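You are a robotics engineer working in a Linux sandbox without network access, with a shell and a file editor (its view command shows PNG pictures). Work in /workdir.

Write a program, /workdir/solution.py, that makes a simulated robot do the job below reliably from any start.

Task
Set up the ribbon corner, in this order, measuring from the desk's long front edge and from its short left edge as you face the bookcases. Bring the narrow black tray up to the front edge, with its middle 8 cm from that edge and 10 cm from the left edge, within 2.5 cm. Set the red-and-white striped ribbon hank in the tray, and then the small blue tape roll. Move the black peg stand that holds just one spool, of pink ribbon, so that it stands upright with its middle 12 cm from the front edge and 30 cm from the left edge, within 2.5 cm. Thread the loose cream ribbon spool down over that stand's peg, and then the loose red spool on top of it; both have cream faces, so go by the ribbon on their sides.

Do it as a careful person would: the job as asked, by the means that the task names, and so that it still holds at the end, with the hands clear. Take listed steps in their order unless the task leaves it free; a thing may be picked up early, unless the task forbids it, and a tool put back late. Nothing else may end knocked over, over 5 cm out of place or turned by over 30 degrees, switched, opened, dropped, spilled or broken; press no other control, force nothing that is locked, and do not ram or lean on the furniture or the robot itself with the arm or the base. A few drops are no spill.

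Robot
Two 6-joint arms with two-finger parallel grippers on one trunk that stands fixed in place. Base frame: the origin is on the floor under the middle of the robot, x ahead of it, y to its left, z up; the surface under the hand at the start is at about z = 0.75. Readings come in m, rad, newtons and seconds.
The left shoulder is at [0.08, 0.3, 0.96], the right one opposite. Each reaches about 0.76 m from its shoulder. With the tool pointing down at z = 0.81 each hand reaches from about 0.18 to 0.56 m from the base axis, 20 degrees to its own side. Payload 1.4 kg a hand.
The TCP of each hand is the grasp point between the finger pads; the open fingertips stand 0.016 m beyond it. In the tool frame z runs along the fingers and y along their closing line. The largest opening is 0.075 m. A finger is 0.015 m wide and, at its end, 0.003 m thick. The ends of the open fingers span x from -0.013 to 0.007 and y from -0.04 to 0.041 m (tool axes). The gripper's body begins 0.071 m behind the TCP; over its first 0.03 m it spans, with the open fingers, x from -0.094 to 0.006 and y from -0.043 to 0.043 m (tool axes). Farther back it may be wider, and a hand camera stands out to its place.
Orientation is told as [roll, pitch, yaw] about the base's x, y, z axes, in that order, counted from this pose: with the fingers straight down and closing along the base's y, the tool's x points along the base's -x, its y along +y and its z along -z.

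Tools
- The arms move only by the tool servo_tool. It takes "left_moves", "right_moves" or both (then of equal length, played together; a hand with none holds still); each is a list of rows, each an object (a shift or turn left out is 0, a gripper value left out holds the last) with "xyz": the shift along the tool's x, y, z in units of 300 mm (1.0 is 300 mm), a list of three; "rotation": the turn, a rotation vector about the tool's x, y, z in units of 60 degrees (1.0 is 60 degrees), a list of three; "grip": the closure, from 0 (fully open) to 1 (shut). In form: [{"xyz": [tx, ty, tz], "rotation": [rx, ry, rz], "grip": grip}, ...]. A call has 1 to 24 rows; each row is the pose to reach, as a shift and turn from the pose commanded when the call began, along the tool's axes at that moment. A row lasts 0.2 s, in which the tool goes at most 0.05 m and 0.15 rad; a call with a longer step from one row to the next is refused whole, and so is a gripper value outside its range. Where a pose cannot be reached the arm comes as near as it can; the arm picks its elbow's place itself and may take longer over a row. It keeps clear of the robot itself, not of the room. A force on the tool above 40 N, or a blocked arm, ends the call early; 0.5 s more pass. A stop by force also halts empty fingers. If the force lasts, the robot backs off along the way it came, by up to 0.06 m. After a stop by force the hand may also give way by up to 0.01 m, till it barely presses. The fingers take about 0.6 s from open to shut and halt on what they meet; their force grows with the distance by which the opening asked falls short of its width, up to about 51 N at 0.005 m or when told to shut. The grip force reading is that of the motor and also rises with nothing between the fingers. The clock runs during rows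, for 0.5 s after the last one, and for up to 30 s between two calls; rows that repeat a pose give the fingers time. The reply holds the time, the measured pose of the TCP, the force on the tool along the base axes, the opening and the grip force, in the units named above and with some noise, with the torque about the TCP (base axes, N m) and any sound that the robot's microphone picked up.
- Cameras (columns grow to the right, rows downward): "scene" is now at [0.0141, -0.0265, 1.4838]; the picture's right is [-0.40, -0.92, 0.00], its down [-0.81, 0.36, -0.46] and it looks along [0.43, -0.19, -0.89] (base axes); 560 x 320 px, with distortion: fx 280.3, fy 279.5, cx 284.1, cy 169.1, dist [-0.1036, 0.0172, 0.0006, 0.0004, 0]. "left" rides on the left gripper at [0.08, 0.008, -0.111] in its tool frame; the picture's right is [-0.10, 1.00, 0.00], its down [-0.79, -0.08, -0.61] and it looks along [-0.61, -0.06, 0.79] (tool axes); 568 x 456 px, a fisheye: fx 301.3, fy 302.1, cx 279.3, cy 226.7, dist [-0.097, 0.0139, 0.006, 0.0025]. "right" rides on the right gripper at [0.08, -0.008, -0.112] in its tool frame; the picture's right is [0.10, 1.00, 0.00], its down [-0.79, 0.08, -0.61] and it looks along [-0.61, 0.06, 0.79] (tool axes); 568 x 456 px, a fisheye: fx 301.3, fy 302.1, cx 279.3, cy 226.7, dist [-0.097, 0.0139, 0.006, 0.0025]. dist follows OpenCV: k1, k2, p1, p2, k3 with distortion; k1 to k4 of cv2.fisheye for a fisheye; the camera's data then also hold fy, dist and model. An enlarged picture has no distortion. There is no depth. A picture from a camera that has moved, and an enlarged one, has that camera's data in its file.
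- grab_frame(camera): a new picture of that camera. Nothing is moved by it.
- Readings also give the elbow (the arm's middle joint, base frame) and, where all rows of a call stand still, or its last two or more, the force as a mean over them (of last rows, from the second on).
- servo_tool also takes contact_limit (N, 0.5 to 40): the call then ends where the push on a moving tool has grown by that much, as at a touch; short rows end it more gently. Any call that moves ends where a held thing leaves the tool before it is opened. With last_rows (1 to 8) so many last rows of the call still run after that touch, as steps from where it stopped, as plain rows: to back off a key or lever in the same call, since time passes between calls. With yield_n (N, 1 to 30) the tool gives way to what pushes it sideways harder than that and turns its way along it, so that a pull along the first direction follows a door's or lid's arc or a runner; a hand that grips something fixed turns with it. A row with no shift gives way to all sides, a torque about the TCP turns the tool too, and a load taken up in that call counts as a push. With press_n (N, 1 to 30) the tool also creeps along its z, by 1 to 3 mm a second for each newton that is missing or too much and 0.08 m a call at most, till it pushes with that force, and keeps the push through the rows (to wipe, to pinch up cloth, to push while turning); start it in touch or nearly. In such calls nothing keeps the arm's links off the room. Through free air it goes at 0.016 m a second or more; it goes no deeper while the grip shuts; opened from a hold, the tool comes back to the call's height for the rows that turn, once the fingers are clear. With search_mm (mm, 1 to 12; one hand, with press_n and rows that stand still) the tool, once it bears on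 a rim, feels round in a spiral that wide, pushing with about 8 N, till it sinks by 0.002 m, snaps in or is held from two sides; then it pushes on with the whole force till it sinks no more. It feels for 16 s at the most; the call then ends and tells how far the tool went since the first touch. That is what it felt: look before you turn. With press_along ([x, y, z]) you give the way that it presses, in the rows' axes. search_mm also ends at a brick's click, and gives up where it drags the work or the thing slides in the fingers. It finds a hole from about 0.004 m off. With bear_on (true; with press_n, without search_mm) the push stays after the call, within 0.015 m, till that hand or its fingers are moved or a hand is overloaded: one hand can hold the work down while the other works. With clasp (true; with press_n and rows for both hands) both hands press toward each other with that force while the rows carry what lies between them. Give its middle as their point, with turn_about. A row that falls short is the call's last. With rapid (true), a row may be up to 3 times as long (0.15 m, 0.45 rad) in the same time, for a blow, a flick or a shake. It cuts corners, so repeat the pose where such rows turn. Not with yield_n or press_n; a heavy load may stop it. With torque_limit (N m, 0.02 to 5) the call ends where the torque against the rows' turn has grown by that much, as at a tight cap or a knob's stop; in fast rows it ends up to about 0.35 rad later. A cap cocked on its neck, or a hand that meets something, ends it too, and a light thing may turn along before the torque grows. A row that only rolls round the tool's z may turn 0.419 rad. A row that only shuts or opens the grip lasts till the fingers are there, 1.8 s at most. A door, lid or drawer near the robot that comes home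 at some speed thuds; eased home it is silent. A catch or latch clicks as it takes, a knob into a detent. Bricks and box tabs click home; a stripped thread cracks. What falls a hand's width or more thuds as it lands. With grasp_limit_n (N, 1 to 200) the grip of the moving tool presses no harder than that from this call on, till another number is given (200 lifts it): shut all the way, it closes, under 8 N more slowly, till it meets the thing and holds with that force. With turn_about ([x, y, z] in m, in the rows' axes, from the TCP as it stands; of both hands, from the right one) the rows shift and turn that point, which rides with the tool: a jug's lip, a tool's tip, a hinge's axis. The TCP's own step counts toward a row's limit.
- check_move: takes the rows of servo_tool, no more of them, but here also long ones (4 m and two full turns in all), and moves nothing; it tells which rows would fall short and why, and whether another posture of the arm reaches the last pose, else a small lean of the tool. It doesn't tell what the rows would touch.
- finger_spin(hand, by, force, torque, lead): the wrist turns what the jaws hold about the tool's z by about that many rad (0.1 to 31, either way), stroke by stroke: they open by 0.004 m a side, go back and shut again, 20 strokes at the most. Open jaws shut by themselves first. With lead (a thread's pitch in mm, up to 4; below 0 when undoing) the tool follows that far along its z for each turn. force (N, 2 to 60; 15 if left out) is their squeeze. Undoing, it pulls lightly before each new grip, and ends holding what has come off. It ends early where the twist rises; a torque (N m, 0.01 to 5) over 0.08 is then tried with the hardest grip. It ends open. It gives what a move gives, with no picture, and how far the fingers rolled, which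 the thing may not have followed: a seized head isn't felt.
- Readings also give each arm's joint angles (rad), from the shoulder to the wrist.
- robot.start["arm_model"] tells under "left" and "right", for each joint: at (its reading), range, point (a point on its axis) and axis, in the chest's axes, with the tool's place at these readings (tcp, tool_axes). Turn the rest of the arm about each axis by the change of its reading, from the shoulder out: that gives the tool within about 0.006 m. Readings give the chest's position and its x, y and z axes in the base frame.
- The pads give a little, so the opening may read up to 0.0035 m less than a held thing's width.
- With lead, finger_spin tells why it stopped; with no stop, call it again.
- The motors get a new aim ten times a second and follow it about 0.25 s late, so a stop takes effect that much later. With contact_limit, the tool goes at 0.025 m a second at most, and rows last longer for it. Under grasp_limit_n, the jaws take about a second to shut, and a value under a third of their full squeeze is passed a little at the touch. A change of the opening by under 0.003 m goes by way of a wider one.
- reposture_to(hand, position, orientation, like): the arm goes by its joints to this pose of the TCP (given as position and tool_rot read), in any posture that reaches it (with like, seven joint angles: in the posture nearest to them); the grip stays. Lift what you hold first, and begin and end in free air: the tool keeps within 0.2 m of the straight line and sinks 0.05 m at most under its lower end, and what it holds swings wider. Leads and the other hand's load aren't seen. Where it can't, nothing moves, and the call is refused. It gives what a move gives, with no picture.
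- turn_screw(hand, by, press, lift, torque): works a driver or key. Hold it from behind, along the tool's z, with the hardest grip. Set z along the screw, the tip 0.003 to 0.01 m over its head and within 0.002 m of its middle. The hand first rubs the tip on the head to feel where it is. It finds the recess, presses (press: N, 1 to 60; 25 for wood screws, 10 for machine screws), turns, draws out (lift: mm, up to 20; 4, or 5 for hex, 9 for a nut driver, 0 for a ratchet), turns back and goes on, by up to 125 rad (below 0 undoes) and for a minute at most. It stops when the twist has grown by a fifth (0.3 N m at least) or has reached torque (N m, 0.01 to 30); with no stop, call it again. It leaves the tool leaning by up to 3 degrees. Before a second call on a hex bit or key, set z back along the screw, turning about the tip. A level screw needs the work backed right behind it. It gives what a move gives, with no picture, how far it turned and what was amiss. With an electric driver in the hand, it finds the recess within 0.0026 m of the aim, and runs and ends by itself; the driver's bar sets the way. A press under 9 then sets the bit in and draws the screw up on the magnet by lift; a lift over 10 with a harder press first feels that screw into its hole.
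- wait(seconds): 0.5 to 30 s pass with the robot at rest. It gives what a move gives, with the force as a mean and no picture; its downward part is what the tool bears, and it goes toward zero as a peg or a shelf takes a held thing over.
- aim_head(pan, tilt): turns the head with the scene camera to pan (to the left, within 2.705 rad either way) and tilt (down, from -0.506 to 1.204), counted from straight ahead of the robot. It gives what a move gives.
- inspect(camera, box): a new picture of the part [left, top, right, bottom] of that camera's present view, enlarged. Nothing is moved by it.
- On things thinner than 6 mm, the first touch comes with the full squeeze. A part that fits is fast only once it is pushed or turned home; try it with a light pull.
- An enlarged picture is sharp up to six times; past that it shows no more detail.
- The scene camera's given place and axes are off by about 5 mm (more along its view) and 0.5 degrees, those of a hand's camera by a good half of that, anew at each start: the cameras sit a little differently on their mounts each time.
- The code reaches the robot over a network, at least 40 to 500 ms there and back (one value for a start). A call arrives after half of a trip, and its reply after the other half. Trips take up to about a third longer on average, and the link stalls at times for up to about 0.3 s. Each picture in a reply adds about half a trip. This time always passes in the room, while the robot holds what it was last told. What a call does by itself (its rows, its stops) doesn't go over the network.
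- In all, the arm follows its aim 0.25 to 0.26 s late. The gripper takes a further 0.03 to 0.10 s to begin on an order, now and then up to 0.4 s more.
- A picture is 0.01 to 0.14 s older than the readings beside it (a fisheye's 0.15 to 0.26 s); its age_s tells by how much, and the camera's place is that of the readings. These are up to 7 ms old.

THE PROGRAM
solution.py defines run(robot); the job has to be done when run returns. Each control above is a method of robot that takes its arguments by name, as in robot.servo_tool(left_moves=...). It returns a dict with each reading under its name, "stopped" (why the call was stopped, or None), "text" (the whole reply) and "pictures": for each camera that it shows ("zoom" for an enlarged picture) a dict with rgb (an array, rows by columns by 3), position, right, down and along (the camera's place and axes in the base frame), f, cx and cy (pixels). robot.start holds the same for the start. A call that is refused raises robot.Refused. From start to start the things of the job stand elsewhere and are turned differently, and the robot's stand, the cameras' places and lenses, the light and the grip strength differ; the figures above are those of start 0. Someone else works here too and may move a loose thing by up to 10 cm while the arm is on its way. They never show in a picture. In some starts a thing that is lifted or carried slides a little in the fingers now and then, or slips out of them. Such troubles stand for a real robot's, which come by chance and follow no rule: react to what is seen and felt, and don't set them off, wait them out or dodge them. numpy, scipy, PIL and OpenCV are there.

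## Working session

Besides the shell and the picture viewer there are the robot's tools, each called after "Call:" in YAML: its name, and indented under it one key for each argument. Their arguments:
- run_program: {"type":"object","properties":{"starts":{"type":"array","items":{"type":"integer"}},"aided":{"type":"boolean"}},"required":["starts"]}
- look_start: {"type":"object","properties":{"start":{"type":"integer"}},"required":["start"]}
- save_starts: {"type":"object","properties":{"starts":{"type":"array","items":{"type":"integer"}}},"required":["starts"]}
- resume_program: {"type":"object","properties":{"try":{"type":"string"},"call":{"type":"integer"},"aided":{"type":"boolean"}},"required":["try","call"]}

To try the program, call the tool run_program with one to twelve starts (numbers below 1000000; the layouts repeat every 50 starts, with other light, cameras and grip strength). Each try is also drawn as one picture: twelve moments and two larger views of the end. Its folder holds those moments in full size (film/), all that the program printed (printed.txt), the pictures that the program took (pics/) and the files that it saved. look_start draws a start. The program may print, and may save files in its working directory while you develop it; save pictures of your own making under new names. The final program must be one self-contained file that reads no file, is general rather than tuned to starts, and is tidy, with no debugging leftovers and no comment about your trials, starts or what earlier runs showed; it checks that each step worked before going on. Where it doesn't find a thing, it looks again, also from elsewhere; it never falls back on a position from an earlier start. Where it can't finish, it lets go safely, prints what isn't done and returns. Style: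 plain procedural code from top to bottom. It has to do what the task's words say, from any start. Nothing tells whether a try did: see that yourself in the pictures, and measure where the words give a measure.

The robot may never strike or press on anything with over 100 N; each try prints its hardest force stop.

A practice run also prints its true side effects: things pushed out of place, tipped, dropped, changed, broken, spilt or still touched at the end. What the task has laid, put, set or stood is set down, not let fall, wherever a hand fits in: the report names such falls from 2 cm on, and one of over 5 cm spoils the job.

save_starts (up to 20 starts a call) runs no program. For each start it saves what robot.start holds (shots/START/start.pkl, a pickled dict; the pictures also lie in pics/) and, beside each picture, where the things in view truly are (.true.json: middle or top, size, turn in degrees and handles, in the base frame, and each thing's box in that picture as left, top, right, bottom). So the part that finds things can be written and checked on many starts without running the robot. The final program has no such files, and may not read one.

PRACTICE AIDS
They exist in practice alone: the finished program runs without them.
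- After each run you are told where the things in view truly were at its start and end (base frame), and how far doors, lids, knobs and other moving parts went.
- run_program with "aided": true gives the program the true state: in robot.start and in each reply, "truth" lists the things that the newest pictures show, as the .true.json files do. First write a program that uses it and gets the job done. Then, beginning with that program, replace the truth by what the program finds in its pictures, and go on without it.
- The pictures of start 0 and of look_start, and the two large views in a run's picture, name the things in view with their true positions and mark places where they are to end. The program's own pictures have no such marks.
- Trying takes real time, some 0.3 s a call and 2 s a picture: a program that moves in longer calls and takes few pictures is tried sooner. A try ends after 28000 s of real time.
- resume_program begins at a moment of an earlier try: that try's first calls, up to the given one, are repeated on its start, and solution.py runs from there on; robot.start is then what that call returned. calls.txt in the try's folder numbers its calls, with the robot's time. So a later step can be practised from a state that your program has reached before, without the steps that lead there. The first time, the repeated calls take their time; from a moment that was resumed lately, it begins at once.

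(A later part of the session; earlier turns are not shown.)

```bash
cd /workdir && cat dev/p7_plan.py dev/p8_task.py
```

```text
# ---------------------------------------------------------------- choosing a grip

def grip_at(spot, yaw, pitch):
    """The tool with its fingertips round a spot, their lowest corner at the spot's height."""
    pose = hand_pose(np.zeros(3), yaw, pitch)
    tips = apply(pose, [[x, 0, 0.016] for x in (0.007 * np.clip(pitch / 0.5, -1, 1), -0.007, 0.007)])
    return shifted(pose, spot - np.array([*tips[0, :2], tips[:, 2].min()]))


def grips_for(name):
    """Ways to hold a thing: the tool's pose in its frame, the width held, the opening before, a cost."""
    kind = kind_of(name)
    low = 0.003 - REST_HEIGHT[kind]
    forward = np.radians([0, 15, 28, 38, 45, 50])
    around = np.radians(np.arange(0, 360, 15))
    along, across = (0.0, np.pi), (np.pi / 2, -np.pi / 2)
    if kind == "tray":
        end = TRAY_SIZE[1] / 2 - TRAY_WALL / 2
        ways = [([0, 0, low], across, forward[:3], TRAY_SIZE[0], WIDE_OPEN, 0.0)]
        ways += [([x, y, low + TRAY_FLOOR], along, forward, TRAY_WALL, 0.026, 0.6 + 20 * abs(x))
                 for x in (-0.01, 0.0, 0.01) for y in (-end, end)]
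    elif kind == "hank":
        ways = [([0, 0, low], along, forward, HANK_SIZE[1], 0.046, 0.0), ([0, 0, low + 0.001], across, forward, HANK_SIZE[0], 0.066, 0.0)]
    elif kind == "roll":
        ways = [([0, 0, low], around, forward, 2 * ROLL_RADIUS, 0.054, 0.0)]
    elif kind == "spool":
        ways = [([0, 0, low], around, [-0.35, -0.28, *forward[:5]], 2 * SPOOL_RADIUS, WIDE_OPEN, 0.0)]
    else:
        ways = [([0, 0, STAND_HEIGHT - 0.035], around, forward[1:], 2 * PEG_RADIUS, 0.04, 0.0)]
    return [{"tool": grip_at(spot, yaw, pitch), "width": width, "opening": opening, "cost": cost + max(pitch, 0) ** 2}
            for spot, yaws, pitches, width, opening, cost in ways for yaw in yaws for pitch in pitches]


def posture_cost(cell, side, tool, opening, touched, rise=0.025):
    """How awkward a pose is for an arm; infinite where it is out of reach or something is in the way."""
    room = min(as_read(side, cell[side]["errors"], shifted(tool, UP * z))[1] for z in (0.0, rise))
    if room < 0:
        return np.inf
    fingers = np.vstack(finger_parts(opening))
    body = apply(tool, np.vstack(HAND_PARTS[side] + [fingers[fingers[:, 2] < -0.04]]))
    gap = min(room_around(cell, apply(tool, fingers), touched), room_around(cell, body, touched[:1]),
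              room_around(cell, body[:-np.sum(fingers[:, 2] < -0.04)], touched[:1]), body[:, 2].min() - DESK_Z - 0.003)
    if gap < 0.004:
        return np.inf
    return 3 * max(0, 1 - room / 0.035) ** 2 + 4 * max(0, 1 - gap / 0.022) ** 2


def plan_transfer(cell, name, goals, extra_cost=None, support=None, rise=0.025):
    """The best hand, grip and goal for moving a thing in one go, or None; goals are (pose, cost)."""
    thing = cell["things"][name]
    picks = [(grip["cost"] + posture_cost(cell, side, thing @ grip["tool"], grip["opening"], [name]), side, grip)
             for side in SHOULDERS for grip in grips_for(name)]
    best_cost, best, known = np.inf, None, {}
    for pick_cost, side, grip in sorted(picks, key=lambda pick: pick[0]):
        if pick_cost >= best_cost:
            break
        for goal, goal_cost in goals:
            tool = goal @ grip["tool"]
            goal_cost += extra_cost(cell, side, tool, grip["width"]) if extra_cost else 0.0
            if pick_cost + goal_cost >= best_cost:
                continue
            key = (side, *np.round(tool[:3].ravel(), 4))
            if key not in known:
                known[key] = posture_cost(cell, side, tool, min(grip["width"] + 0.01, WIDE_OPEN), [name, support], rise)
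            twist = abs(hand_numbers(tool)[3] - hand_numbers(thing @ grip["tool"])[3])
            cost = pick_cost + goal_cost + known[key] + 0.1 * twist
            if cost < best_cost:
                best_cost, best = cost, dict(grip, name=name, side=side, goal=goal, cost=cost)
    note(f" plan {name}: cost {best_cost:.2f} " + ("" if best is None else f"{best['side']} pick {np.round(hand_numbers(thing @ best['tool']), 3)} place {np.round(hand_numbers(best['goal'] @ best['tool']), 3)} width {best['width']}"))  #DEV
    return best


def turned_goals(name, pose, cost=0.0):
    """A goal in all the turns that come to the same for this thing."""
    yaws = (0, 180) if name in ("tray", "hank") else np.arange(0, 360, 15)
    return [(pose @ upright(np.zeros(3), yaw), cost) for yaw in np.radians(yaws)]


def goal_pose(cell, name):
    return cell["desk"] @ upright([*GOALS[name], REST_HEIGHT[name]])


def free_spots(cell, name):
    """Handy places on the desk to set a thing aside, clear of the other things and of their goals."""
    outline = np.vstack(thing_parts(name))
    carried = [name, *riders_on(cell, name)]
    spots = []
    for x, y in product(np.arange(0.07, 0.33, 0.03), np.arange(-0.53, -0.05, 0.03)):
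        pose = cell["desk"] @ upright([x, y, REST_HEIGHT[kind_of(name)]])
        points = apply(pose, outline)
        gaps = [distance_to(placed, goal_pose(cell, placed), points) for placed in GOALS if placed != name]
        gap = min(*gaps, room_around(cell, points, carried), -apply(inverse(cell["desk"]), points)[:, 1].max())
        shift = norm(pose[:2, 3] - cell["things"][name][:2, 3])
        if gap > 0.02:
            spots.append((pose, 30 * max(0, 0.06 - gap) + 2 * shift + 8 * abs(pose[0, 3] - 0.43)))
    spots = sorted(spots, key=lambda spot: spot[1])[:8]
    yaws = (0, 30, -30, 60, -60) if name in ("tray", "hank") else (0,)
    return [goal for (pose, cost), yaw in product(spots, np.radians(yaws))
            for goal in turned_goals(name, pose @ upright(np.zeros(3), yaw), cost + 2 * abs(yaw))]


# ---------------------------------------------------------------- taking and setting down

def find_again(cell, side, name):
    """Looks whether a thing still lies about where it was."""
    before = cell["things"][name]
    if not look(cell, side, name) and not look(cell, side, name):
        raise Setback(f"the {name} is not where it was")
    after = cell["things"][name]
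    if norm(after[:3, 3] - before[:3, 3]) > 0.03 or abs(yaw_of(after @ inverse(before))) > 0.3:
        raise Setback(f"the {name} has been moved")


def check_hold(cell, plan):
    opening = opening_of(cell, plan["side"])
    if not max(plan["width"] - 0.006, 0.0004) < opening < plan["width"] + 0.005:
        raise Setback(f"the {plan['name']} is not well between the fingers")


def pick_up(cell, plan):
    name, side, things = plan["name"], plan["side"], cell["things"]
    depth = max(part[:, 2].max() for part in thing_parts(name)) - apply(plan["tool"], finger_parts(0)[0])[:, 2].min()

    def over_thing(height):
        return shifted(things[name] @ plan["tool"], UP * height)

    def miss(height):
        return (inverse(tool_pose(cell, side)) @ over_thing(height))[:3, 3]

    travel(cell, side, over_thing(depth + 0.04))
    find_again(cell, side, name)
    move_to(cell, side, over_thing(depth + 0.015), 0.015)
    find_again(cell, side, name)
    set_opening(cell, side, plan["opening"])
    for _ in range(8):
        settle(cell, side, over_thing(depth + 0.005), 0.0012)
        find_again(cell, side, name)
        note(f"  over rim: miss {np.round(miss(depth + 0.005) * 1e3, 1)}")  #DEV
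        if abs(miss(depth + 0.005)[1]) > (plan["opening"] - plan["width"]) / 6 or norm(miss(depth + 0.005)) > 0.004:
            continue
        if lower(cell, side, over_thing(depth - 0.005)) and lower(cell, side, over_thing(0.001)):
            settle(cell, side, over_thing(0.0), 0.002, 2)
            seen = look(cell, side, name, closely=True)
            note(f"  at grip: seen={seen} miss {np.round(miss(0.0) * 1e3, 1)}")  #DEV
            if seen and norm(miss(0.0)) < 0.005:
                break
        move_to(cell, side, shifted(tool_pose(cell, side), UP * depth), 0.015)
    else:
        raise Setback(f"the fingers do not get round the {name}")
    set_opening(cell, side, 0.0)
    note(f"  shut: {opening_of(cell, side)} force {cell['reply'][side + '_gripper_force']}")  #DEV
    check_hold(cell, plan)
    tool = tool_pose(cell, side)
    in_hand = slide_between_pads(inverse(plan["tool"]), inverse(tool) @ things[name]) @ inverse(plan["tool"])
    cell[side]["load"] = {carried: in_hand @ inverse(things[name]) @ things[carried] for carried in [name, *riders_on(cell, name)]}
    cell[side]["taken from"] = tool @ in_hand
    move_to(cell, side, shifted(tool, UP * 0.02), 0.01)
    check_hold(cell, plan)
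    look_at_load(cell, side)


def release(cell, side, gap):
    cell[side]["load"] = {}
    set_opening(cell, side, opening_of(cell, side) + gap)


def withdraw(cell, side, height=0.035):
    move_to(cell, side, shifted(tool_pose(cell, side), UP * height), 0.01)
    set_opening(cell, side, WIDE_OPEN)


def set_down(cell, plan):
    """Sets the load on the desk."""
    name, side = plan["name"], plan["side"]

    def over_goal(height):
        return shifted(plan["goal"] @ inverse(cell[side]["load"][name]), UP * height)

    travel(cell, side, over_goal(0.02))
    check_hold(cell, plan)
    look(cell, side)
    look_at_load(cell, side)
    settle(cell, side, over_goal(0.007), 0.002, 3)
    look(cell, side)
    settle(cell, side, over_goal(0.0), 0.002, 2)
    check_hold(cell, plan)
    riders = {rider: inverse(cell["things"][name]) @ cell["things"][rider] for rider in list(cell[side]["load"])[1:]}
    release(cell, side, 0.016)
    record(cell, name, cell["things"][name])
    cell["things"].update({rider: cell["things"][name] @ pose for rider, pose in riders.items()})
    withdraw(cell, side, 0.05 if name == "stand" else 0.03)


def set_in_tray(cell, plan):
    """Lines the load up over its compartment and lowers it in, as far as there is room for the fingers."""
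    name, side, things = plan["name"], plan["side"], cell["things"]
    in_tray = inverse(things["tray"]) @ plan["goal"]
    rim = TRAY_SIZE[2] - TRAY_FLOOR

    def over_goal(height):
        return shifted(things["tray"] @ aim @ inverse(cell[side]["load"][name]), UP * height)

    def measure():
        check_hold(cell, plan)
        find_again(cell, side, "tray")
        offset = (inverse(things["tray"]) @ things[name] - aim)[:3, 3]
        note(f"  over compartment: {np.round(offset * 1e3, 1)}")  #DEV
        return offset

    aim = in_tray
    travel(cell, side, over_goal(rim + 0.018))
    for shift in (0.0, 0.0, 0.002, -0.002, 0.0, 0.004, -0.004):
        aim = shifted(in_tray, [0, shift, 0])
        settle(cell, side, over_goal(rim + 0.012), 0.002, 2)
        look_at_load(cell, side)
        measure()
        lower(cell, side, over_goal(rim + 0.003))
        if norm(measure()[:2]) > 0.0015:
            continue
        fingertips = apply(over_goal(0.0), np.vstack(finger_parts(plan["width"])))[:, 2].min() - DESK_Z
        lowest = 0.001 if name == "roll" else TRAY_SIZE[2] - fingertips
        lower(cell, side, over_goal(lowest))
        if measure()[2] < lowest + 0.004:
            release(cell, side, 0.005)
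            record(cell, name, things[name])
            withdraw(cell, side)
            look(cell, side, name)
            snap(take_picture(cell, side, surroundings(cell, name)), name, things[name], "set")  #DEV
            return
    raise Setback(f"the {name} does not go into the tray")


def compartments(cell, name):
    tray = cell["things"]["tray"]
    pitch = (TRAY_SIZE[1] / 2 - TRAY_WALL + TRAY_DIVIDER) / 2
    poses = [tray @ upright([0, y, TRAY_FLOOR + REST_HEIGHT[name] - REST_HEIGHT["tray"]]) for y in (-pitch, 0, pitch)]
    taken = [cell["things"][rider] for rider in riders_on(cell, "tray") if rider != name]
    return [goal for pose in poses if all(norm((pose - rider)[:2, 3]) > 0.035 for rider in taken)
            for goal in turned_goals(name, pose)]


def compartment_cost(cell, side, tool, width):
    """The jaws have to close across the tray: there they find room beside the roll, and centre the hank that just fits."""
    return 0.0 if abs(tool[:3, 1] @ cell["things"]["tray"][:3, 0]) > 0.85 else np.inf


# ---------------------------------------------------------------- threading a spool

def seat_pose(cell, name):
    below = sum(rider != name for rider in riders_on(cell, "stand"))
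    return shifted(cell["things"]["stand"], UP * (STACK_BASE + (below + 0.5) * SPOOL_HEIGHT))


def threading_cost(cell, side, tool, width):
    """The gripper has to lean away from the peg, and best does so square to the head camera's view."""
    lean, ahead = unit(-tool[:2, 2]), unit((tool[:3, 3] - cell["scene lens"]["position"])[:2])
    return 2 * (lean @ ahead) ** 2 if tool[2, 0] > 0.25 and lean[1] * np.sign(SHOULDERS[side][1]) > 0.8 else np.inf


def peg_picture(cell, camera, stand):
    return take_picture(cell, camera, apply(stand, np.vstack([ring(0.045, 0.0), ring(0.045, STAND_HEIGHT + 0.055)])))


def watch_peg(cell, plan):
    """Brings the free hand's camera to where it will look in between the holding fingers.

    Returns how that camera and the head's each see the stand.
    """
    side, things = other(plan["side"]), cell["things"]
    yaw = hand_numbers(plan["goal"] @ plan["tool"])[3]
    options = []
    for pitch, distance in product(np.radians([45, 35]), (0.26, 0.24)):
        pose = hand_pose(np.zeros(3), yaw, pitch)
        eye = apply(things["stand"], UP * STAND_HEIGHT) + distance * (turn(UP * yaw) @ [-1, 0, 0.48])
        pose = shifted(pose, eye - apply(pose, cell[side]["lens"]["position"]))
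        options.append((posture_cost(cell, side, pose, WIDE_OPEN, [], 0.0), pose))
    cost, pose = min(options, key=lambda option: option[0])
    if cost == np.inf:
        raise Setback("the peg cannot be watched from the side")
    travel(cell, side, pose)
    find_again(cell, side, "stand")
    shape, watches = partial(bare_stand_edges, threaded=len(riders_on(cell, "stand"))), []
    for camera in (side, "scene"):
        view = peg_picture(cell, camera, things["stand"])
        stand = match(view, "stand", [things["stand"]], 0.02, things, tilt=0.03, height=0.01)[0]
        stand, share, _ = fit(view, shape, stand, 0.002, 0.02, 0.005, spin=0.001)
        snap(view, "stand", stand, f"peg {share:.2f}", shape)  #DEV
        if share < GOOD_SHARE["stand"]:
            raise Setback("the peg is not in clear sight")
        watches.append({"camera": camera, "shape": shape, "stand": stand, "bias": stand @ inverse(things["stand"]), "reach": 0.02})
    return watches


def sight_spool(cell, name, watch):
    """Fits the held spool and the stand in one camera's picture.

    Returns the camera's place, the line of sight to the hole's lower mouth and the spool's axis, all
    counted from the stand's foot and peg; or None.
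    """
    view = peg_picture(cell, watch["camera"], watch["stand"])
    spool_view = view if watch["camera"] == "scene" else dict(view, hidden=np.zeros_like(view["hidden"]))
    spool = slide_to_match(spool_view, whole_spool_edges, [watch["bias"] @ cell["things"][name]], watch["reach"])
    spool, spool_share, _ = fit(spool_view, whole_spool_edges, spool, 0.003, 0.03, depth=0.005, spin=0.001)
    snap(spool_view, "spool", spool, f"spool {spool_share:.2f}", whole_spool_edges)  #DEV
    hide(view, [apply(spool, part) for part in thing_parts(name)])
    stand, stand_share, _ = fit(view, watch["shape"], watch["stand"], 0.004, 0.002, 0.0002, spin=0.001)
    snap(view, "stand", stand, f"peg {stand_share:.2f}", watch["shape"])  #DEV
    if min(spool_share, stand_share) < 0.5:
        watch["reach"] = 0.02
        return None
    watch.update(stand=frame(watch["stand"][:3, :3], stand[:3, 3]), bias=spool @ inverse(cell["things"][name]), reach=0.006)
    from_stand = inverse(frame(turn_onto(UP, stand[:3, 2]), stand[:3, 3]))
    eye, mouth = apply(from_stand, [view["position"], apply(spool, -UP * SPOOL_HEIGHT / 2)])
    note(f"   {watch['camera']}: on stand {np.round(mouth * 1e3, 1)} axis {np.round(np.degrees(from_stand[:3, :3] @ spool[:3, 2])[:2], 1)} stand {np.round(stand[:3, 3], 4)} shares {spool_share:.2f} {stand_share:.2f}")  #DEV
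    return eye, mouth - eye, from_stand[:3, :3] @ spool[:3, 2]


def measure_spool(cell, plan, watches):
    """Where the spool's hole is, counted from the stand's foot, and the turn that sets the spool square to the peg."""
    for _ in range(3):
        check_hold(cell, plan)
        sights = [sight_spool(cell, plan["name"], watch) for watch in watches]
        if all(sight is not None for sight in sights):
            eyes, lines, axes = np.swapaxes(sights, 0, 1)
            ways = np.linalg.solve((lines[:, :2] * [[1], [-1]]).T, (eyes[1] - eyes[0])[:2])
            mouth = eyes[0] + ways[0] * lines[0]
            note(f"  spool at {np.round(mouth * 1e3, 2)} (scene z {1e3 * (eyes[1] + ways[1] * lines[1])[2]:.1f}) force {cell['reply'][plan['side'] + '_wrist_force']}")  #DEV
            return mouth, turn_vector(turn_onto(axes.mean(0), UP))
        look_at_load(cell, plan["side"])
    raise Setback("the spool and the peg are not both in sight")


def thread(cell, plan, watches):
    """Lines the held spool up with the peg as two cameras see them, and lowers it to its seat."""
    name, side, things = plan["name"], plan["side"], cell["things"]
    seat = seat_pose(cell, name)[2, 3] - SPOOL_HEIGHT / 2 - DESK_Z

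    def on_axis(height):
        pivot = apply(things[name], -UP * SPOOL_HEIGHT / 2)
        rotation = turn(levelling * (norm(levelling) > 0.025))
        return frame(rotation, pivot - rotation @ pivot + UP * height - mouth) @ tool_pose(cell, side)

    travel(cell, side, shifted(plan["goal"], UP * (STAND_HEIGHT - seat + 0.022)) @ inverse(cell[side]["load"][name]))
    mouth, levelling = measure_spool(cell, plan, watches)
    for _ in range(10):
        settle(cell, side, on_axis(STAND_HEIGHT + 0.014), 0.002, 2)
        mouth, levelling = measure_spool(cell, plan, watches)
        lower(cell, side, on_axis(STAND_HEIGHT + 0.003))
        mouth, levelling = measure_spool(cell, plan, watches)
        if norm(mouth[:2]) < 0.0012:
            lower(cell, side, on_axis(STAND_HEIGHT - 0.007))
            mouth, levelling = measure_spool(cell, plan, watches)
            if mouth[2] < STAND_HEIGHT - 0.003 and norm(mouth[:2]) < 0.0025:
                break
    else:
        raise Setback(f"the {name} does not go onto the peg")
    for target in [on_axis(height) for height in np.linspace(mouth[2], seat + 0.001, 7)[1:]]:
        if settle(cell, side, target, 0.002, 2)[2] < -0.006:
            raise Setback(f"the {name} sticks on the peg")
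    release(cell, side, 0.02)
    things[name] = seat_pose(cell, name)
    tool = tool_pose(cell, side)
    move_to(cell, side, shifted(tool, -0.05 * tool[:3, 2]), 0.008)
    move_to(cell, side, shifted(tool, -0.12 * tool[:3, 2]), 0.02)


# ---------------------------------------------------------------- the job

def is_done(cell, name):
    things = cell["things"]
    if name not in things:
        return False
    if name in GOALS:
        return norm((things[name] - goal_pose(cell, name))[:2, 3]) < (0.017 if riders_on(cell, name) else 0.012)
    return name in riders_on(cell, "tray") if name in ("hank", "roll") else is_threaded(things, name)


def set_aside(cell, name):
    plan = plan_transfer(cell, name, free_spots(cell, name))
    if plan:
        pick_up(cell, plan)
        set_down(cell, plan)
    return plan is not None


def do_step(cell, name):
    """Brings a thing to its place, or does what has to be done before that can be."""
    things = cell["things"]
    if name not in things:
        raise Setback(f"the {name} was not found")
    loose = [thing for thing in things if thing != name and not is_done(cell, thing)]
    if name in GOALS:
        outline = apply(goal_pose(cell, name), np.vstack(thing_parts(name)))
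        for thing in loose:
            if distance_to(thing, things[thing], outline) < 0.007 and set_aside(cell, thing):
                return
        plan, finish = plan_transfer(cell, name, turned_goals(name, goal_pose(cell, name))), set_down
    elif name in ("hank", "roll"):
        plan, finish = plan_transfer(cell, name, compartments(cell, name), compartment_cost, "tray"), set_in_tray
    else:
        plan = plan_transfer(cell, name, turned_goals(name, seat_pose(cell, name)), threading_cost, None, STAND_HEIGHT - 0.01)
        finish = plan and partial(thread, watches=watch_peg(cell, plan))
    if plan:
        pick_up(cell, plan)
        finish(cell, plan)
    elif not set_aside(cell, name):
        neighbours = sorted(loose, key=lambda thing: norm((things[thing] - things[name])[:2, 3]) - 0.1 * (thing == "stand"))
        if not any(set_aside(cell, thing) for thing in neighbours[:2]):
            raise Setback(f"no hand can take the {name}")


def let_go(cell):
    """Puts back what a hand still holds, and lifts both hands clear."""
    for side in SHOULDERS:
        arm = cell[side]
        try:
            if arm["load"] and opening_of(cell, side) > 0.001:
                tool = arm["taken from"] @ inverse(next(iter(arm["load"].values())))
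                travel(cell, side, shifted(tool, UP * 0.02))
                settle(cell, side, shifted(tool, UP * 0.001), 0.002, 2)
        except (Setback, cell["robot"].Refused) as trouble:
            print(f"While putting a thing back: {trouble}")
        try:
            if arm["load"] or opening_of(cell, side) < WIDE_OPEN - 0.003:
                release(cell, side, 0.008)
                withdraw(cell, side)
        except (Setback, cell["robot"].Refused) as trouble:
            print(f"While letting go: {trouble}")


def new_cell(robot):
    """All that the program knows: the last readings, the desk, the things, and each arm's state."""
    start = robot.start
    cell = {"robot": robot, "reply": start, "desk": None, "parcels": None, "things": {}}
    for side in SHOULDERS:
        reading = read_pose(start, side)
        cell[side] = {"errors": np.zeros(9), "spread": np.diag([0.04] * 6 + [0.008, 0.008, 0.002]) ** 2,
                      "joints": joints_for(side, reading)[0], "lead": np.zeros(6),
                      "mount": np.eye(4), "mount share": 0.6, "has looked": False, "load": {}, "taken from": None,
                      "lens": moved_view(start["pictures"][side], inverse(reading))}
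    return cell


def run(robot):
    if "left" not in robot.start.get("pictures", {}): robot.start["pictures"] = {side: robot.grab_frame(camera=side)["pictures"][side] for side in SHOULDERS}  #DEV
    cell = new_cell(robot)
    _DEV["cell"] = cell  #DEV
    for rounds_left in range(ROUNDS, -1, -1):
        try:
            if cell["desk"] is None:
                get_bearings(cell)
            survey(cell)
            to_do = [name for name in NAMES if not is_done(cell, name)]
            if not to_do:
                print("The ribbon corner is set up.")
                return
            if rounds_left:
                note(f"STEP {to_do[0]}")  #DEV
                do_step(cell, to_do[0])
        except (Setback, robot.Refused) as trouble:
            print(f"Trying again: {trouble}")
            note(f"SETBACK {trouble}")  #DEV
            let_go(cell)
    print("Not done:", ", ".join(name for name in NAMES if not is_done(cell, name)))
```

```bash
cd /workdir && cat dev/p2_fit.py dev/p3_find.py; cat dev/lg.sh; cat dev/devlog.py
```

```text
# ---------------------------------------------------------------- shapes and their edges

DARK, RED, BLUE, CREAM = range(4)


def prepared(picture):
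    """The picture with its colours measured against the white desk, as four layers."""
    view = dict(picture)
    rgb = cv2.GaussianBlur(picture["rgb"].astype(np.float32), (0, 0), 0.7)
    thinned = rgb[::4, ::4].reshape(-1, 3)
    light = thinned.mean(1)
    bright = thinned[light >= 0.6 * np.percentile(light, 90)]
    tint = bright / np.maximum(bright.mean(1, keepdims=True), 1.0)
    plain = norm(tint - np.median(tint, axis=0))
    view["white"] = np.maximum(np.median(bright[plain <= np.median(plain)], axis=0), 1.0)
    r, g, b = np.moveaxis(rgb / view["white"], -1, 0)
    view["light"] = ((r + g + b) / 3).astype(np.float32)
    view["layers"] = np.stack([1 - view["light"], r - g, b - r, r - (g + b) / 2], -1).astype(np.float32)
    view["hidden"] = np.full(r.shape, view.get("model") == "fisheye", np.uint8)
    cv2.circle(view["hidden"], (int(view["cx"]), int(view["cy"])), int(0.95 * min(view["f"], 1000)), 0, -1)
    return view


def edge_rows(points, outward, along, layer):
    """One row for each edge point: its place, the way out of the coloured side, the edge's run."""
    return np.column_stack([points, outward, along, np.full(len(points), layer)])


def silhouette(vertices, eye, spacing, layer):
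    """The outline of a convex body as seen from the eye."""
    ahead = unit(vertices.mean(0) - eye)
    rays = (vertices - eye) @ turn_onto(UP, ahead)
    flat = rays[:, :2] / np.maximum(rays[:, 2:], 1e-3)
    loop = vertices[cv2.convexHull((flat * 1000).astype(np.float32), returnPoints=False).ravel()]
    runs = np.roll(loop, -1, axis=0) - loop
    lengths = norm(np.cross(runs, ahead))
    ends = np.cumsum(lengths)
    stations = np.arange(spacing / 2, ends[-1], spacing)
    which = np.searchsorted(ends, stations)
    points = loop[which] + runs[which] * (1 - (ends[which] - stations) / lengths[which])[:, None]
    return edge_rows(points, points - vertices.mean(0), unit(runs[which]), layer)


def circle_edges(radius, z, count, layer, sense=1.0):
    points = ring(radius, z, count)
    radial = points * [1, 1, 0] / radius
    return edge_rows(points, sense * radial, np.cross(UP, radial), layer)


def tray_edges(eye):
    half = TRAY_SIZE / 2
    levels = [(-half[2], TRAY_UNDER), (0.3 * TRAY_UNDER - half[2], 0.3 * TRAY_UNDER), (TRAY_UNDER - half[2], 0.0),
              (half[2] - TRAY_LIP, 0.0), (half[2], TRAY_LIP)]
    body = [rounded_outline(half[0] - inset, half[1] - inset, TRAY_CORNER - inset, z) for z, inset in levels]
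    return silhouette(np.vstack(body), eye, 0.003, DARK)


def roll_edges(eye):
    top = ROLL_HEIGHT / 2 * (1 if eye[2] > 0 else -1)
    body = np.vstack([ring(ROLL_RADIUS, top), ring(ROLL_RADIUS, -top)])
    return np.vstack([silhouette(body, eye, 0.0015, BLUE), circle_edges(ROLL_BORE, top, 40, BLUE, -1.0)])


def hank_edges(eye, slant=STRIPE_SLANT):
    core = HANK_SIZE / 2 - HANK_ROUNDING
    ball = np.vstack([ring(np.cos(a), np.sin(a), 16) for a in np.radians(np.arange(-75, 76, 30))])
    outline = silhouette(np.sign(ball) * core + ball * HANK_ROUNDING, eye, 0.001, RED)
    band = (outline[:, 0] - slant * outline[:, 1] - STRIPE_START) / STRIPE_WIDTH
    rows = [outline[(np.abs(band % 2 - 0.5) < 0.35) & (band > 0) | (band > 6.2)]]
    girth = [(y, s * HANK_SIZE[2] / 2, 0, s) for y in np.linspace(-core[1], core[1], 7) for s in (-1, 1)]
    girth += [(s * HANK_SIZE[1] / 2, z, s, 0) for z in np.linspace(-core[2], core[2], 3) for s in (-1, 1)]
    y, z, normal_y, normal_z = np.array(girth).T
    normals = np.column_stack([0 * y, normal_y, normal_z])
    for index in range(7):
        points = np.column_stack([STRIPE_START + index * STRIPE_WIDTH + slant * y, y, z])
        outward = np.tile([1.0 if index % 2 else -1.0, 0, 0], (len(y), 1))
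        along = unit(np.cross(normals, [1.0, -slant, 0]))
        seen = (np.sum(normals * unit(eye - points), 1) > 0.25) & (np.abs(points[:, 0]) < core[0] + 0.001)
        rows.append(edge_rows(points, outward, along, RED)[seen])
    return np.vstack(rows)


def spool_edges(eye):
    top = SPOOL_HEIGHT / 2 * (1 if eye[2] > 0 else -1)
    return np.vstack([circle_edges(SPOOL_RADIUS, top, 96, CREAM), circle_edges(SPOOL_BORE, top, 24, DARK)])


def whole_spool_edges(eye):
    under = circle_edges(SPOOL_RADIUS, -SPOOL_HEIGHT / 2 * np.sign(eye[2]), 96, CREAM)
    return np.vstack([spool_edges(eye), under[np.sum(under[:, 3:6] * unit(eye - under[:, :3]), 1) > -0.1]])


def bare_stand_edges(eye, threaded=0):
    """The foot's near edge, and the peg above the pink spool and those threaded on top of it."""
    across = unit(np.cross(UP, eye))
    heights = np.linspace(0.045 + threaded * SPOOL_HEIGHT, STAND_HEIGHT - 0.004, 24)
    rows = [edge_rows(heights[:, None] * UP + s * PEG_RADIUS * across, np.tile(s * across, (24, 1)),
                      np.tile(UP, (24, 1)), DARK) for s in (-1, 1)]
    tip, foot = circle_edges(PEG_RADIUS, STAND_HEIGHT, 24, DARK), circle_edges(SPOOL_RADIUS, 0.0, 72, DARK)
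    beyond = -1.0 if eye[2] > STAND_HEIGHT else 1.0
    return np.vstack(rows + [tip[beyond * (tip[:, 3:6] @ unit(eye * [1, 1, 0])) > 0.3],
                             foot[np.sum(foot[:, 3:6] * unit(eye - foot[:, :3]), 1) > 0.2]])


def stand_edges(eye):
    return np.vstack([bare_stand_edges(eye), circle_edges(SPOOL_RADIUS, STACK_BASE, 72, CREAM)])


def finger_edges(side):
    """The outline of the wide open fingers and of the gripper's body, as the hand's own camera sees it."""
    outer = np.array([[6.0, 41.0, 13.0], [6.0, 44.5, -8.0], [6.0, 47.0, -16.0], [6.0, 60.5, -48.0]]) / 1000
    inner = np.array([[-7.1, 38.2, 16.0], [-19.3, 38.2, 2.0], [-48.2, 40.1, -30.0]]) / 1000
    body = np.array([[4.0, 0.0, -73.1], [4.0, 14.0 if side == "right" else -14.0, -73.1]]) / 1000
    lines = [(body, UP)] + [(line * [1, s, 1], out) for s in (-1, 1) for line, out in ((outer, [0, s, 0]), (inner, [-1, 0, 0]))]
    return np.vstack([edge_rows(np.linspace(a, b, 12, endpoint=False), np.tile(out, (12, 1)), np.tile(unit(b - a), (12, 1)), DARK)
                      for line, out in lines for a, b in zip(line, line[1:])])


def upper_part(shape):
    """What shows of a shape that lies in the tray."""
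    def edges(eye):
        rows = shape(eye)
        return rows[rows[:, 2] > 0.002]
    return edges


# ---------------------------------------------------------------- fitting a shape to a picture

def edges_in_view(view, shape, pose):
    """The shape's visible edge points: places, pixels, outward normals in the picture, layers."""
    rows = shape(apply(inverse(pose), view["position"]))
    points = apply(pose, rows[:, :3])
    pixels = project(view, points)
    outward = project(view, points + 1e-4 * unit(rows[:, 3:6]) @ pose[:3, :3].T) - pixels
    along = unit(project(view, points + 1e-4 * rows[:, 6:9] @ pose[:3, :3].T) - pixels)
    normals = along[:, ::-1] * [1, -1]
    normals *= np.sign(np.sum(normals * outward, 1, keepdims=True))
    seen = in_picture(view, pixels)
    index = np.round(pixels[seen]).astype(int)
    seen[seen] = view["hidden"][index[:, 1], index[:, 0]] == 0
    return points[seen], pixels[seen], normals[seen], rows[seen, 9].astype(int)


def edge_strength(fall, layers):
    """How well a fall in the four layers suits each point's kind of edge; 1 is a clear edge."""
    kind = layers.reshape((-1,) + (1,) * (fall.ndim - 2))
    faint = np.hypot(fall[..., DARK] / 0.012, fall[..., CREAM] / 0.006)
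    return np.select([kind == DARK, kind == RED, kind == BLUE],
                     [fall[..., DARK] / 0.04, fall[..., RED] / 0.035, fall[..., BLUE] / 0.025], faint)


def measure_edges(view, pixels, normals, layers, reach):
    """For each edge point the distance to the picture's edge along its normal, and that edge's strength."""
    steps = np.arange(-np.ceil(reach) - 1.5, np.ceil(reach) + 1.6, 0.5)
    along = normals[:, ::-1] * [1, -1]
    spots = pixels[:, None] + steps[None, :, None] * normals[:, None]
    profile = np.mean([sample(view["layers"], spots + s * along[:, None]) for s in (-1.0, 0.0, 1.0)], axis=0)
    strength = edge_strength((profile[:, :-4] - profile[:, 4:]) / 2, layers)
    steps = steps[3:-3]
    middle = strength[:, 1:-1]
    peaks = np.where((middle >= strength[:, :-2]) & (middle > strength[:, 2:]), np.maximum(middle, 0), 0)
    best = np.argmax(np.sqrt(peaks) * np.exp(-0.7 * (steps / reach) ** 2), axis=1)
    rows = np.arange(len(best))
    before, peak, after = (strength[rows, best + k] for k in range(3))
    fine = np.clip(0.5 * (before - after) / np.minimum(before - 2 * peak + after, -1e-6), -1, 1)
    return steps[best] + 0.5 * fine, peaks[rows, best]


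def pixels_per_metre(view, point):
    across = unit(np.cross(point - view["position"], view["down"]))
    return norm(project(view, point + 1e-3 * across) - project(view, point)) / 1e-3


def fit(view, shape, guess, reach=0.004, tilt=0.08, height=0.02, depth=0.05, spin=0.3):
    """Moves a shape until its edges lie on the picture's.

    Tilt, height, depth and spin say how far it may stray from the guess. Returns the pose, the share
    of the shape's edges that the picture confirms, and the pose's covariance (turn, then shift).
    """
    pose = guess
    scale = pixels_per_metre(view, guess[:3, 3])
    ray = unit(guess[:3, 3] - view["position"])
    prior = np.diag([tilt, tilt, spin, 0.1, 0.1, height]) ** 2
    prior = np.linalg.inv(prior)
    prior[3:, 3:] += np.outer(ray, ray) / depth ** 2
    share, covariance = 0.0, np.linalg.inv(prior)
    for span in np.maximum(reach * scale * np.array([1, 1, 0.7, 0.5, 0.3, 0.2, 0.1, 0.1]), 2.0):
        points, pixels, normals, layers = edges_in_view(view, shape, pose)
        if len(points) < 12:
            return pose, 0.0, covariance
        gap, strength = measure_edges(view, pixels, normals, layers, span)
        trust = np.clip(strength - 0.3, 0, 1)
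        lever = points - pose[:3, 3]
        motions = [np.cross(axis, lever) for axis in np.eye(3)] + list(np.eye(3))
        slopes = np.column_stack([np.sum((project(view, points + 1e-5 * m) - pixels) * normals, 1) / 1e-5
                                  for m in motions])
        strayed = np.concatenate([turn_vector(pose[:3, :3] @ guess[:3, :3].T), pose[:3, 3] - guess[:3, 3]])
        step = np.zeros(6)
        for width in np.geomspace(span, max(0.2 * span, 0.5), 5):
            weight = trust / (1 + ((gap - slopes @ step) / width) ** 2) ** 2
            covariance = np.linalg.inv(slopes.T @ (slopes * weight[:, None]) + prior)
            step = covariance @ (slopes.T @ (weight * gap) - prior @ strayed)
        pose = frame(turn(step[:3]) @ pose[:3, :3], pose[:3, 3] + step[3:])
        close = np.abs(gap - slopes @ step) < max(0.7, 0.00035 * scale)
        share = np.mean(close & (strength > 0.6))
    return pose, share, covariance


def slide_to_match(view, shape, guesses, reach):
    """Tries each guess at every shift across the line of sight and returns the best match."""
    centre = guesses[0][:3, 3]
    scale = pixels_per_metre(view, centre)
    shrink = min(1.0, 1000.0 / scale)
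    small = cv2.resize(view["layers"], None, fx=shrink, fy=shrink, interpolation=cv2.INTER_AREA)
    small = cv2.GaussianBlur(small, (0, 0), 0.8)
    span = int(reach * scale * shrink) + 1
    falls = [np.pad(-np.gradient(small, axis=axis), ((span, span + 1), (span, span + 1), (0, 0))) for axis in (1, 0)]
    best_score, best = -1.0, guesses[0]
    for guess in guesses:
        _, pixels, normals, layers = edges_in_view(view, shape, guess)
        if len(pixels) < 12:
            continue
        corners = np.round((pixels + 0.5) * shrink - 0.5).astype(int)
        score = np.zeros((2 * span + 1, 2 * span + 1), np.float32)
        for (u, v), normal, layer in zip(corners, normals, layers):
            window = (slice(v, v + 2 * span + 1), slice(u, u + 2 * span + 1))
            fall = normal[0] * falls[0][window] + normal[1] * falls[1][window]
            score += np.tanh(np.maximum(edge_strength(fall[None], layer[None])[0], 0) / 2) * (0.4 if layer == CREAM else 1)
        score /= len(pixels)
        if score.max() > best_score:
            shift = (np.array(np.unravel_index(np.argmax(score), score.shape))[::-1] - span) / shrink
            ray = sight_line(view, project(view, guess[:3, 3]) + shift)
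            before = guess[:3, 3] - view["position"]
            best_score, best = score.max(), frame(guess[:3, :3], view["position"] + ray * norm(before))
    return best


# ---------------------------------------------------------------- finding things in a picture

REST_HEIGHT = {"tray": TRAY_SIZE[2] / 2, "hank": HANK_SIZE[2] / 2, "roll": ROLL_HEIGHT / 2,
               "spool": SPOOL_HEIGHT / 2, "stand": 0.0}
GOOD_SHARE = {"tray": 0.6, "hank": 0.5, "roll": 0.6, "spool": 0.55, "stand": 0.6}


def kind_of(name):
    return name.split()[-1]


def lies_in(tray, position):
    return tray is not None and np.all(np.abs(apply(inverse(tray), position)) < TRAY_SIZE / 2 + [0, 0, 0.008])


def is_threaded(things, name):
    return (name in SPOOLS and name in things and "stand" in things
            and norm(things[name][:2, 3] - things["stand"][:2, 3]) < 0.012 and things[name][2, 3] > DESK_Z + STACK_BASE)


def shapes_of(kind, position, things):
    """The shapes that a kind of thing may show at a position among these things."""
    if kind == "stand":
        threaded = sum(is_threaded(things, name) for name in SPOOLS)
        return [partial(bare_stand_edges, threaded=threaded) if threaded else stand_edges]
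    shapes = {"tray": [tray_edges], "roll": [roll_edges], "spool": [spool_edges],
              "hank": [partial(hank_edges, slant=slant) for slant in (STRIPE_SLANT, -STRIPE_SLANT)]}[kind]
    return [upper_part(shape) for shape in shapes] if kind != "tray" and lies_in(things.get("tray"), position) else shapes


def match(view, kind, guesses, reach, things, tilt=0.08, height=0.02):
    """The best fit of a kind of thing within reach of the guesses, as pose, share and covariance."""
    results = []
    for shape in shapes_of(kind, guesses[0][:3, 3], things):
        guess = slide_to_match(view, shape, guesses, reach)
        if height < 0.01:
            guess = frame(guess[:3, :3], point_at_height(view, project(view, guess[:3, 3]), guesses[0][2, 3]))
        result = fit(view, shape, guess, min(reach, 0.006), 0.001 if kind == "hank" else tilt, height,
                     spin=0.3 if kind in ("tray", "hank") else 0.001)
        results.append((result[1] - 0.6 * abs(yaw_of(result[0] @ inverse(guess))), result))
    return max(results, key=lambda result: result[0])[1]


def likeness(view, kind, spots):
    """How much the picture looks as if such a thing stood at each of these spots."""
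    def layer(which, offsets):
        pixels = project(view, spots[:, None] + offsets)
        usable = in_picture(view, pixels) & (sample(view["hidden"], pixels) == 0)
        return sample(view["layers"], pixels)[..., which] * usable

    if kind == "tray":
        return np.clip(layer(DARK, np.vstack([ring(0.01, 0.0, 4), ring(0.022, 0.0, 8)])) - 0.55, 0, 0.2).mean(1)
    if kind == "roll":
        return np.clip(layer(BLUE, ring(0.015, ROLL_HEIGHT / 2, 12)), 0, 0.25).mean(1)
    if kind == "hank":
        red = np.clip(layer(RED, np.vstack([ring(r, HANK_SIZE[2] / 2, 9) for r in (0.005, 0.012)])), 0, 0.4)
        return red.mean(1) * red.std(1) * 4
    if kind == "spool":
        top = SPOOL_HEIGHT / 2
        return layer(DARK, ring(0.002, top, 4)).mean(1) - np.sort(layer(DARK, ring(0.014, top, 10)), 1)[:, -2]
    heights = np.linspace(0.045, 0.13, 7)[:, None] * UP
    across = 0.011 * unit(np.cross(UP, view["position"] - spots))[:, None]
    beside = np.maximum(layer(DARK, heights + across), layer(DARK, heights - across))
    foot = layer(DARK, ring(0.02, STAND_FOOT + SPOOL_HEIGHT, 8))
    tip = layer(DARK, np.array([[0, 0, STAND_HEIGHT + 0.02]]))[:, 0]
    return np.clip(layer(DARK, heights) - beside, 0, 0.5).mean(1) - 0.3 * np.clip(np.median(foot, 1), 0, 1) - 0.05 * tip


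def search(view, kind, desk, things, tilt=0.01, height=0.002):
    """The poses of the things of a kind that rest on the desk's left end, best first."""
    xs, ys = np.arange(0.0, WORK_AREA[0], 0.004), np.arange(-WORK_AREA[1], 0.0, 0.004)
    grid = np.stack([*np.meshgrid(xs, ys, indexing="ij"), np.full((len(xs), len(ys)), REST_HEIGHT[kind])], -1)
    spots = apply(desk, grid.reshape(-1, 3))
    scores = likeness(view, kind, spots)
    if kind in ("tray", "hank", "roll"):
        scores = cv2.GaussianBlur(scores.reshape(len(xs), len(ys)), (0, 0), 5 if kind == "tray" else 1.5).ravel()
    yaws = {"tray": [np.arange(-90, 90, 7.5)], "hank": [np.arange(0, 180, 12), np.arange(180, 360, 12)]}.get(kind, [[0]])
    found = []
    for _ in range(8 if kind == "spool" else 4):
        spot = spots[np.argmax(scores)]
        if scores.max() < 0.02:
            break
        scores[norm(spots - spot) < (0.06 if kind == "tray" else 0.03)] = 0
        reach = 0.045 if kind == "tray" else 0.014
        results = [match(view, kind, [upright(spot, yaw) for yaw in np.radians(group)], reach, things, tilt, height)
                   for group in yaws]
        pose, share, _ = max(results, key=lambda result: result[1])
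        if share > GOOD_SHARE[kind] and all(norm(pose[:3, 3] - rival[:3, 3]) > 0.02 for _, rival in found):
            found.append((share, pose))
    return [pose for _, pose in sorted(found, key=lambda result: -result[0])]


def ribbon_redness(view, pose):
    """How red the side of a spool is against its face, or None if the side doesn't show."""
    eye = apply(inverse(pose), view["position"])
    top = SPOOL_HEIGHT / 2 * np.sign(eye[2])
    side = np.vstack([ring(RIBBON_RADIUS, z * top) for z in (-0.6, -0.3, 0.0, 0.3)])
    crossing = side + (eye - side) * ((top - side[:, 2]) / (eye[2] - side[:, 2]))[:, None]
    facing = np.sum(unit(side * [1, 1, 0]) * (eye - side), 1) > 0
    pixels = project(view, apply(pose, side[facing & (norm(crossing[:, :2]) > SPOOL_RADIUS + 0.0015)]))
    if len(pixels) < 10 or not in_picture(view, pixels).all():
        return None
    rgb = view["rgb"].astype(np.float32)
    ribbon = np.median(sample(rgb, pixels), axis=0) + 1
    face = np.median(sample(rgb, project(view, apply(pose, ring(0.02, top)))), axis=0) + 1
    return np.log(ribbon[0] / ribbon[1]) - np.log(face[0] / face[1])


def top_view(view, image, origin, xs, ys):
    """The picture laid out on the desk's plane, over a grid in the origin's frame, and where it shows."""
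    grid = np.stack([*np.meshgrid(xs, ys, indexing="ij"), np.zeros((len(xs), len(ys)))], -1)
    pixels = project(view, apply(origin, grid))
    return sample(image, pixels), in_picture(view, pixels) & (sample(view["hidden"], pixels) == 0)


def sharp_lines(strip, shown):
    """How sharply the colour changes from row to row of a top view; soft shadows count little."""
    strip = cv2.blur(strip, (9, 1))
    bend = norm(3 * (strip[8:-4] - strip[4:-8]) - (strip[12:] - strip[:-12])) * shown[12:] * shown[:-12]
    return np.pad(bend, ((6, 6), (0, 0)))


def find_desk(view):
    """The desk's frame: origin at the front left corner, x away from the front edge, y to the left."""
    colours = cv2.GaussianBlur(np.log(view["rgb"] + np.float32(8)), (0, 0), 0.6)
    best, origin = 0.0, None
    xs, ys = np.arange(0.36, 0.7, 0.005), np.arange(0.05, 0.5, 0.001)
    for angle in np.radians(np.arange(-10, 10.1, 0.25)):
        strip, shown = top_view(view, colours, upright(DESK_Z * UP, angle), xs, ys)
        scores = np.percentile(sharp_lines(strip.swapaxes(0, 1), shown.T), 35, axis=1)
        if scores.max() > max(best, 0.08):
            best, origin = scores.max(), upright(DESK_Z * UP, angle) @ upright([0, ys[np.argmax(scores)], 0])
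    if origin is None:
        return None
    xs = np.arange(0.08, 0.56, 0.001)
    strip, shown = top_view(view, colours, origin, xs, np.arange(-0.009, 0.0095, 0.001))
    left_edge = np.minimum(sharp_lines(strip.swapaxes(0, 1), shown.T).max(0), 0.5 * best)
    lines = np.zeros(len(xs))
    for angle in np.radians(np.arange(-1, 1.1, 0.25)):
        strip, shown = top_view(view, colours, origin @ upright([0, 0, 0], angle), xs, np.arange(-0.42, -0.01, 0.005))
        lines = np.maximum(lines, np.percentile(sharp_lines(strip, shown), 35, axis=1))
    # Floor boards and patches of sun run like the front edge too: it is the innermost line that ends the left one.
    for row in range(len(xs) - 41, 45, -1):
        if lines[row] > 0.06 and lines[row] == lines[row - 4:row + 5].max():
            if lines[row] > 0.25 or left_edge[row - 45:row - 15].mean() < 0.6 * left_edge[row:row + 40].mean():
                return origin @ upright([xs[row], 0, 0])
    return None


def find_parcels(view, desk):
    """How far each centimetre of the desk lies from the tall pink parcels."""
    xs, ys = np.arange(0.0, 0.9, 0.01), -np.arange(0.0, 0.9, 0.01)
    layers, shown = top_view(view, view["layers"] / np.maximum(view["light"], 0.1)[..., None], desk, xs, ys)
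    pink = shown & (layers[..., DARK] < 2.0) & (layers[..., RED] > 0.14) & (layers[..., RED] + layers[..., BLUE] > -0.06)
    pink = cv2.morphologyEx(pink.astype(np.uint8), cv2.MORPH_OPEN, np.ones((5, 5), np.uint8))
    return 0.01 * cv2.distanceTransform(1 - pink, cv2.DIST_L2, 5) - 0.025


#!/bin/bash
# usage: lg.sh run [level]
f=/workdir/runs/$1/dev_log.txt
case ${2:-1} in
0) grep "STEP\|SETB\|plan \|desk raw" $f;;
1) grep -v "tilt \[.*rows\|  = \|rel \|look left\|look right\|mount\|snap\|lower \|settle \| left: on\| scene: on\| right: on\|travel" $f;;
2) grep -v "tilt \[.*rows\|  = \|rel \|look left\|look right\|mount\|snap" $f;;
3) cat $f;;
esac
import time as _time
_DEV = {"log": open("dev_log.txt", "w"), "n": 0, "cell": None, "t0": _time.time()}
np.set_printoptions(precision=4, suppress=True, linewidth=200)
def note(text):
    cell = _DEV["cell"]
    _DEV["log"].write(f"{cell['reply'].get('t', 0) if cell else 0:6.1f} {text}\n"); _DEV["log"].flush()
def note_things(cell):
    for name, pose in cell["things"].items():
        note(f"  = {name} {np.round(pose[:3, 3], 4)} yaw {np.degrees(yaw_of(pose)):.1f} rel {np.round(apply(inverse(cell['desk']), pose[:3, 3])[:2], 4)}")
def snap(view, kind, pose, text, shape=None):
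    key = id(view["rgb"])
    if _DEV.get("key") != key:
        _DEV["n"] += 1; _DEV["key"] = key; _DEV["keep"] = view["rgb"]; _DEV["line"] = 0
        _DEV["im"] = view["rgb"][..., ::-1].copy()
        cv2.putText(_DEV["im"], f"{_DEV['n']} t={_DEV['cell']['reply'].get('t', 0):.0f}", (3, _DEV["im"].shape[0] - 5), 0, 0.5, (0, 255, 255), 1)
    if _DEV.get("dump", False) and "tool" in view and "dist" not in view:
        import pickle
        pickle.dump(({k: v for k, v in view.items() if k not in ("layers", "light")}, kind, pose, dict(_DEV["cell"]["things"])), open(f"view_{_DEV['n']:03d}.pkl", "wb"))
    im = _DEV["im"]
    for u in edges_in_view(view, shape or shapes_of(kind, pose[:3, 3], _DEV["cell"]["things"])[0], pose)[1][::2]:
        cv2.circle(im, tuple(int(a) for a in np.round(u * 16)), 12, (0, 255, 0), -1, cv2.LINE_AA, 4)
    _DEV["line"] += 1
    cv2.putText(im, text, (3, 14 * _DEV["line"]), 0, 0.45, (0, 0, 0), 3); cv2.putText(im, text, (3, 14 * _DEV["line"]), 0, 0.45, (0, 255, 255), 1)
    cv2.imwrite(f"snap_{_DEV['n']:03d}.jpg", im)
    note(f"    snap {_DEV['n']} {text}")
```

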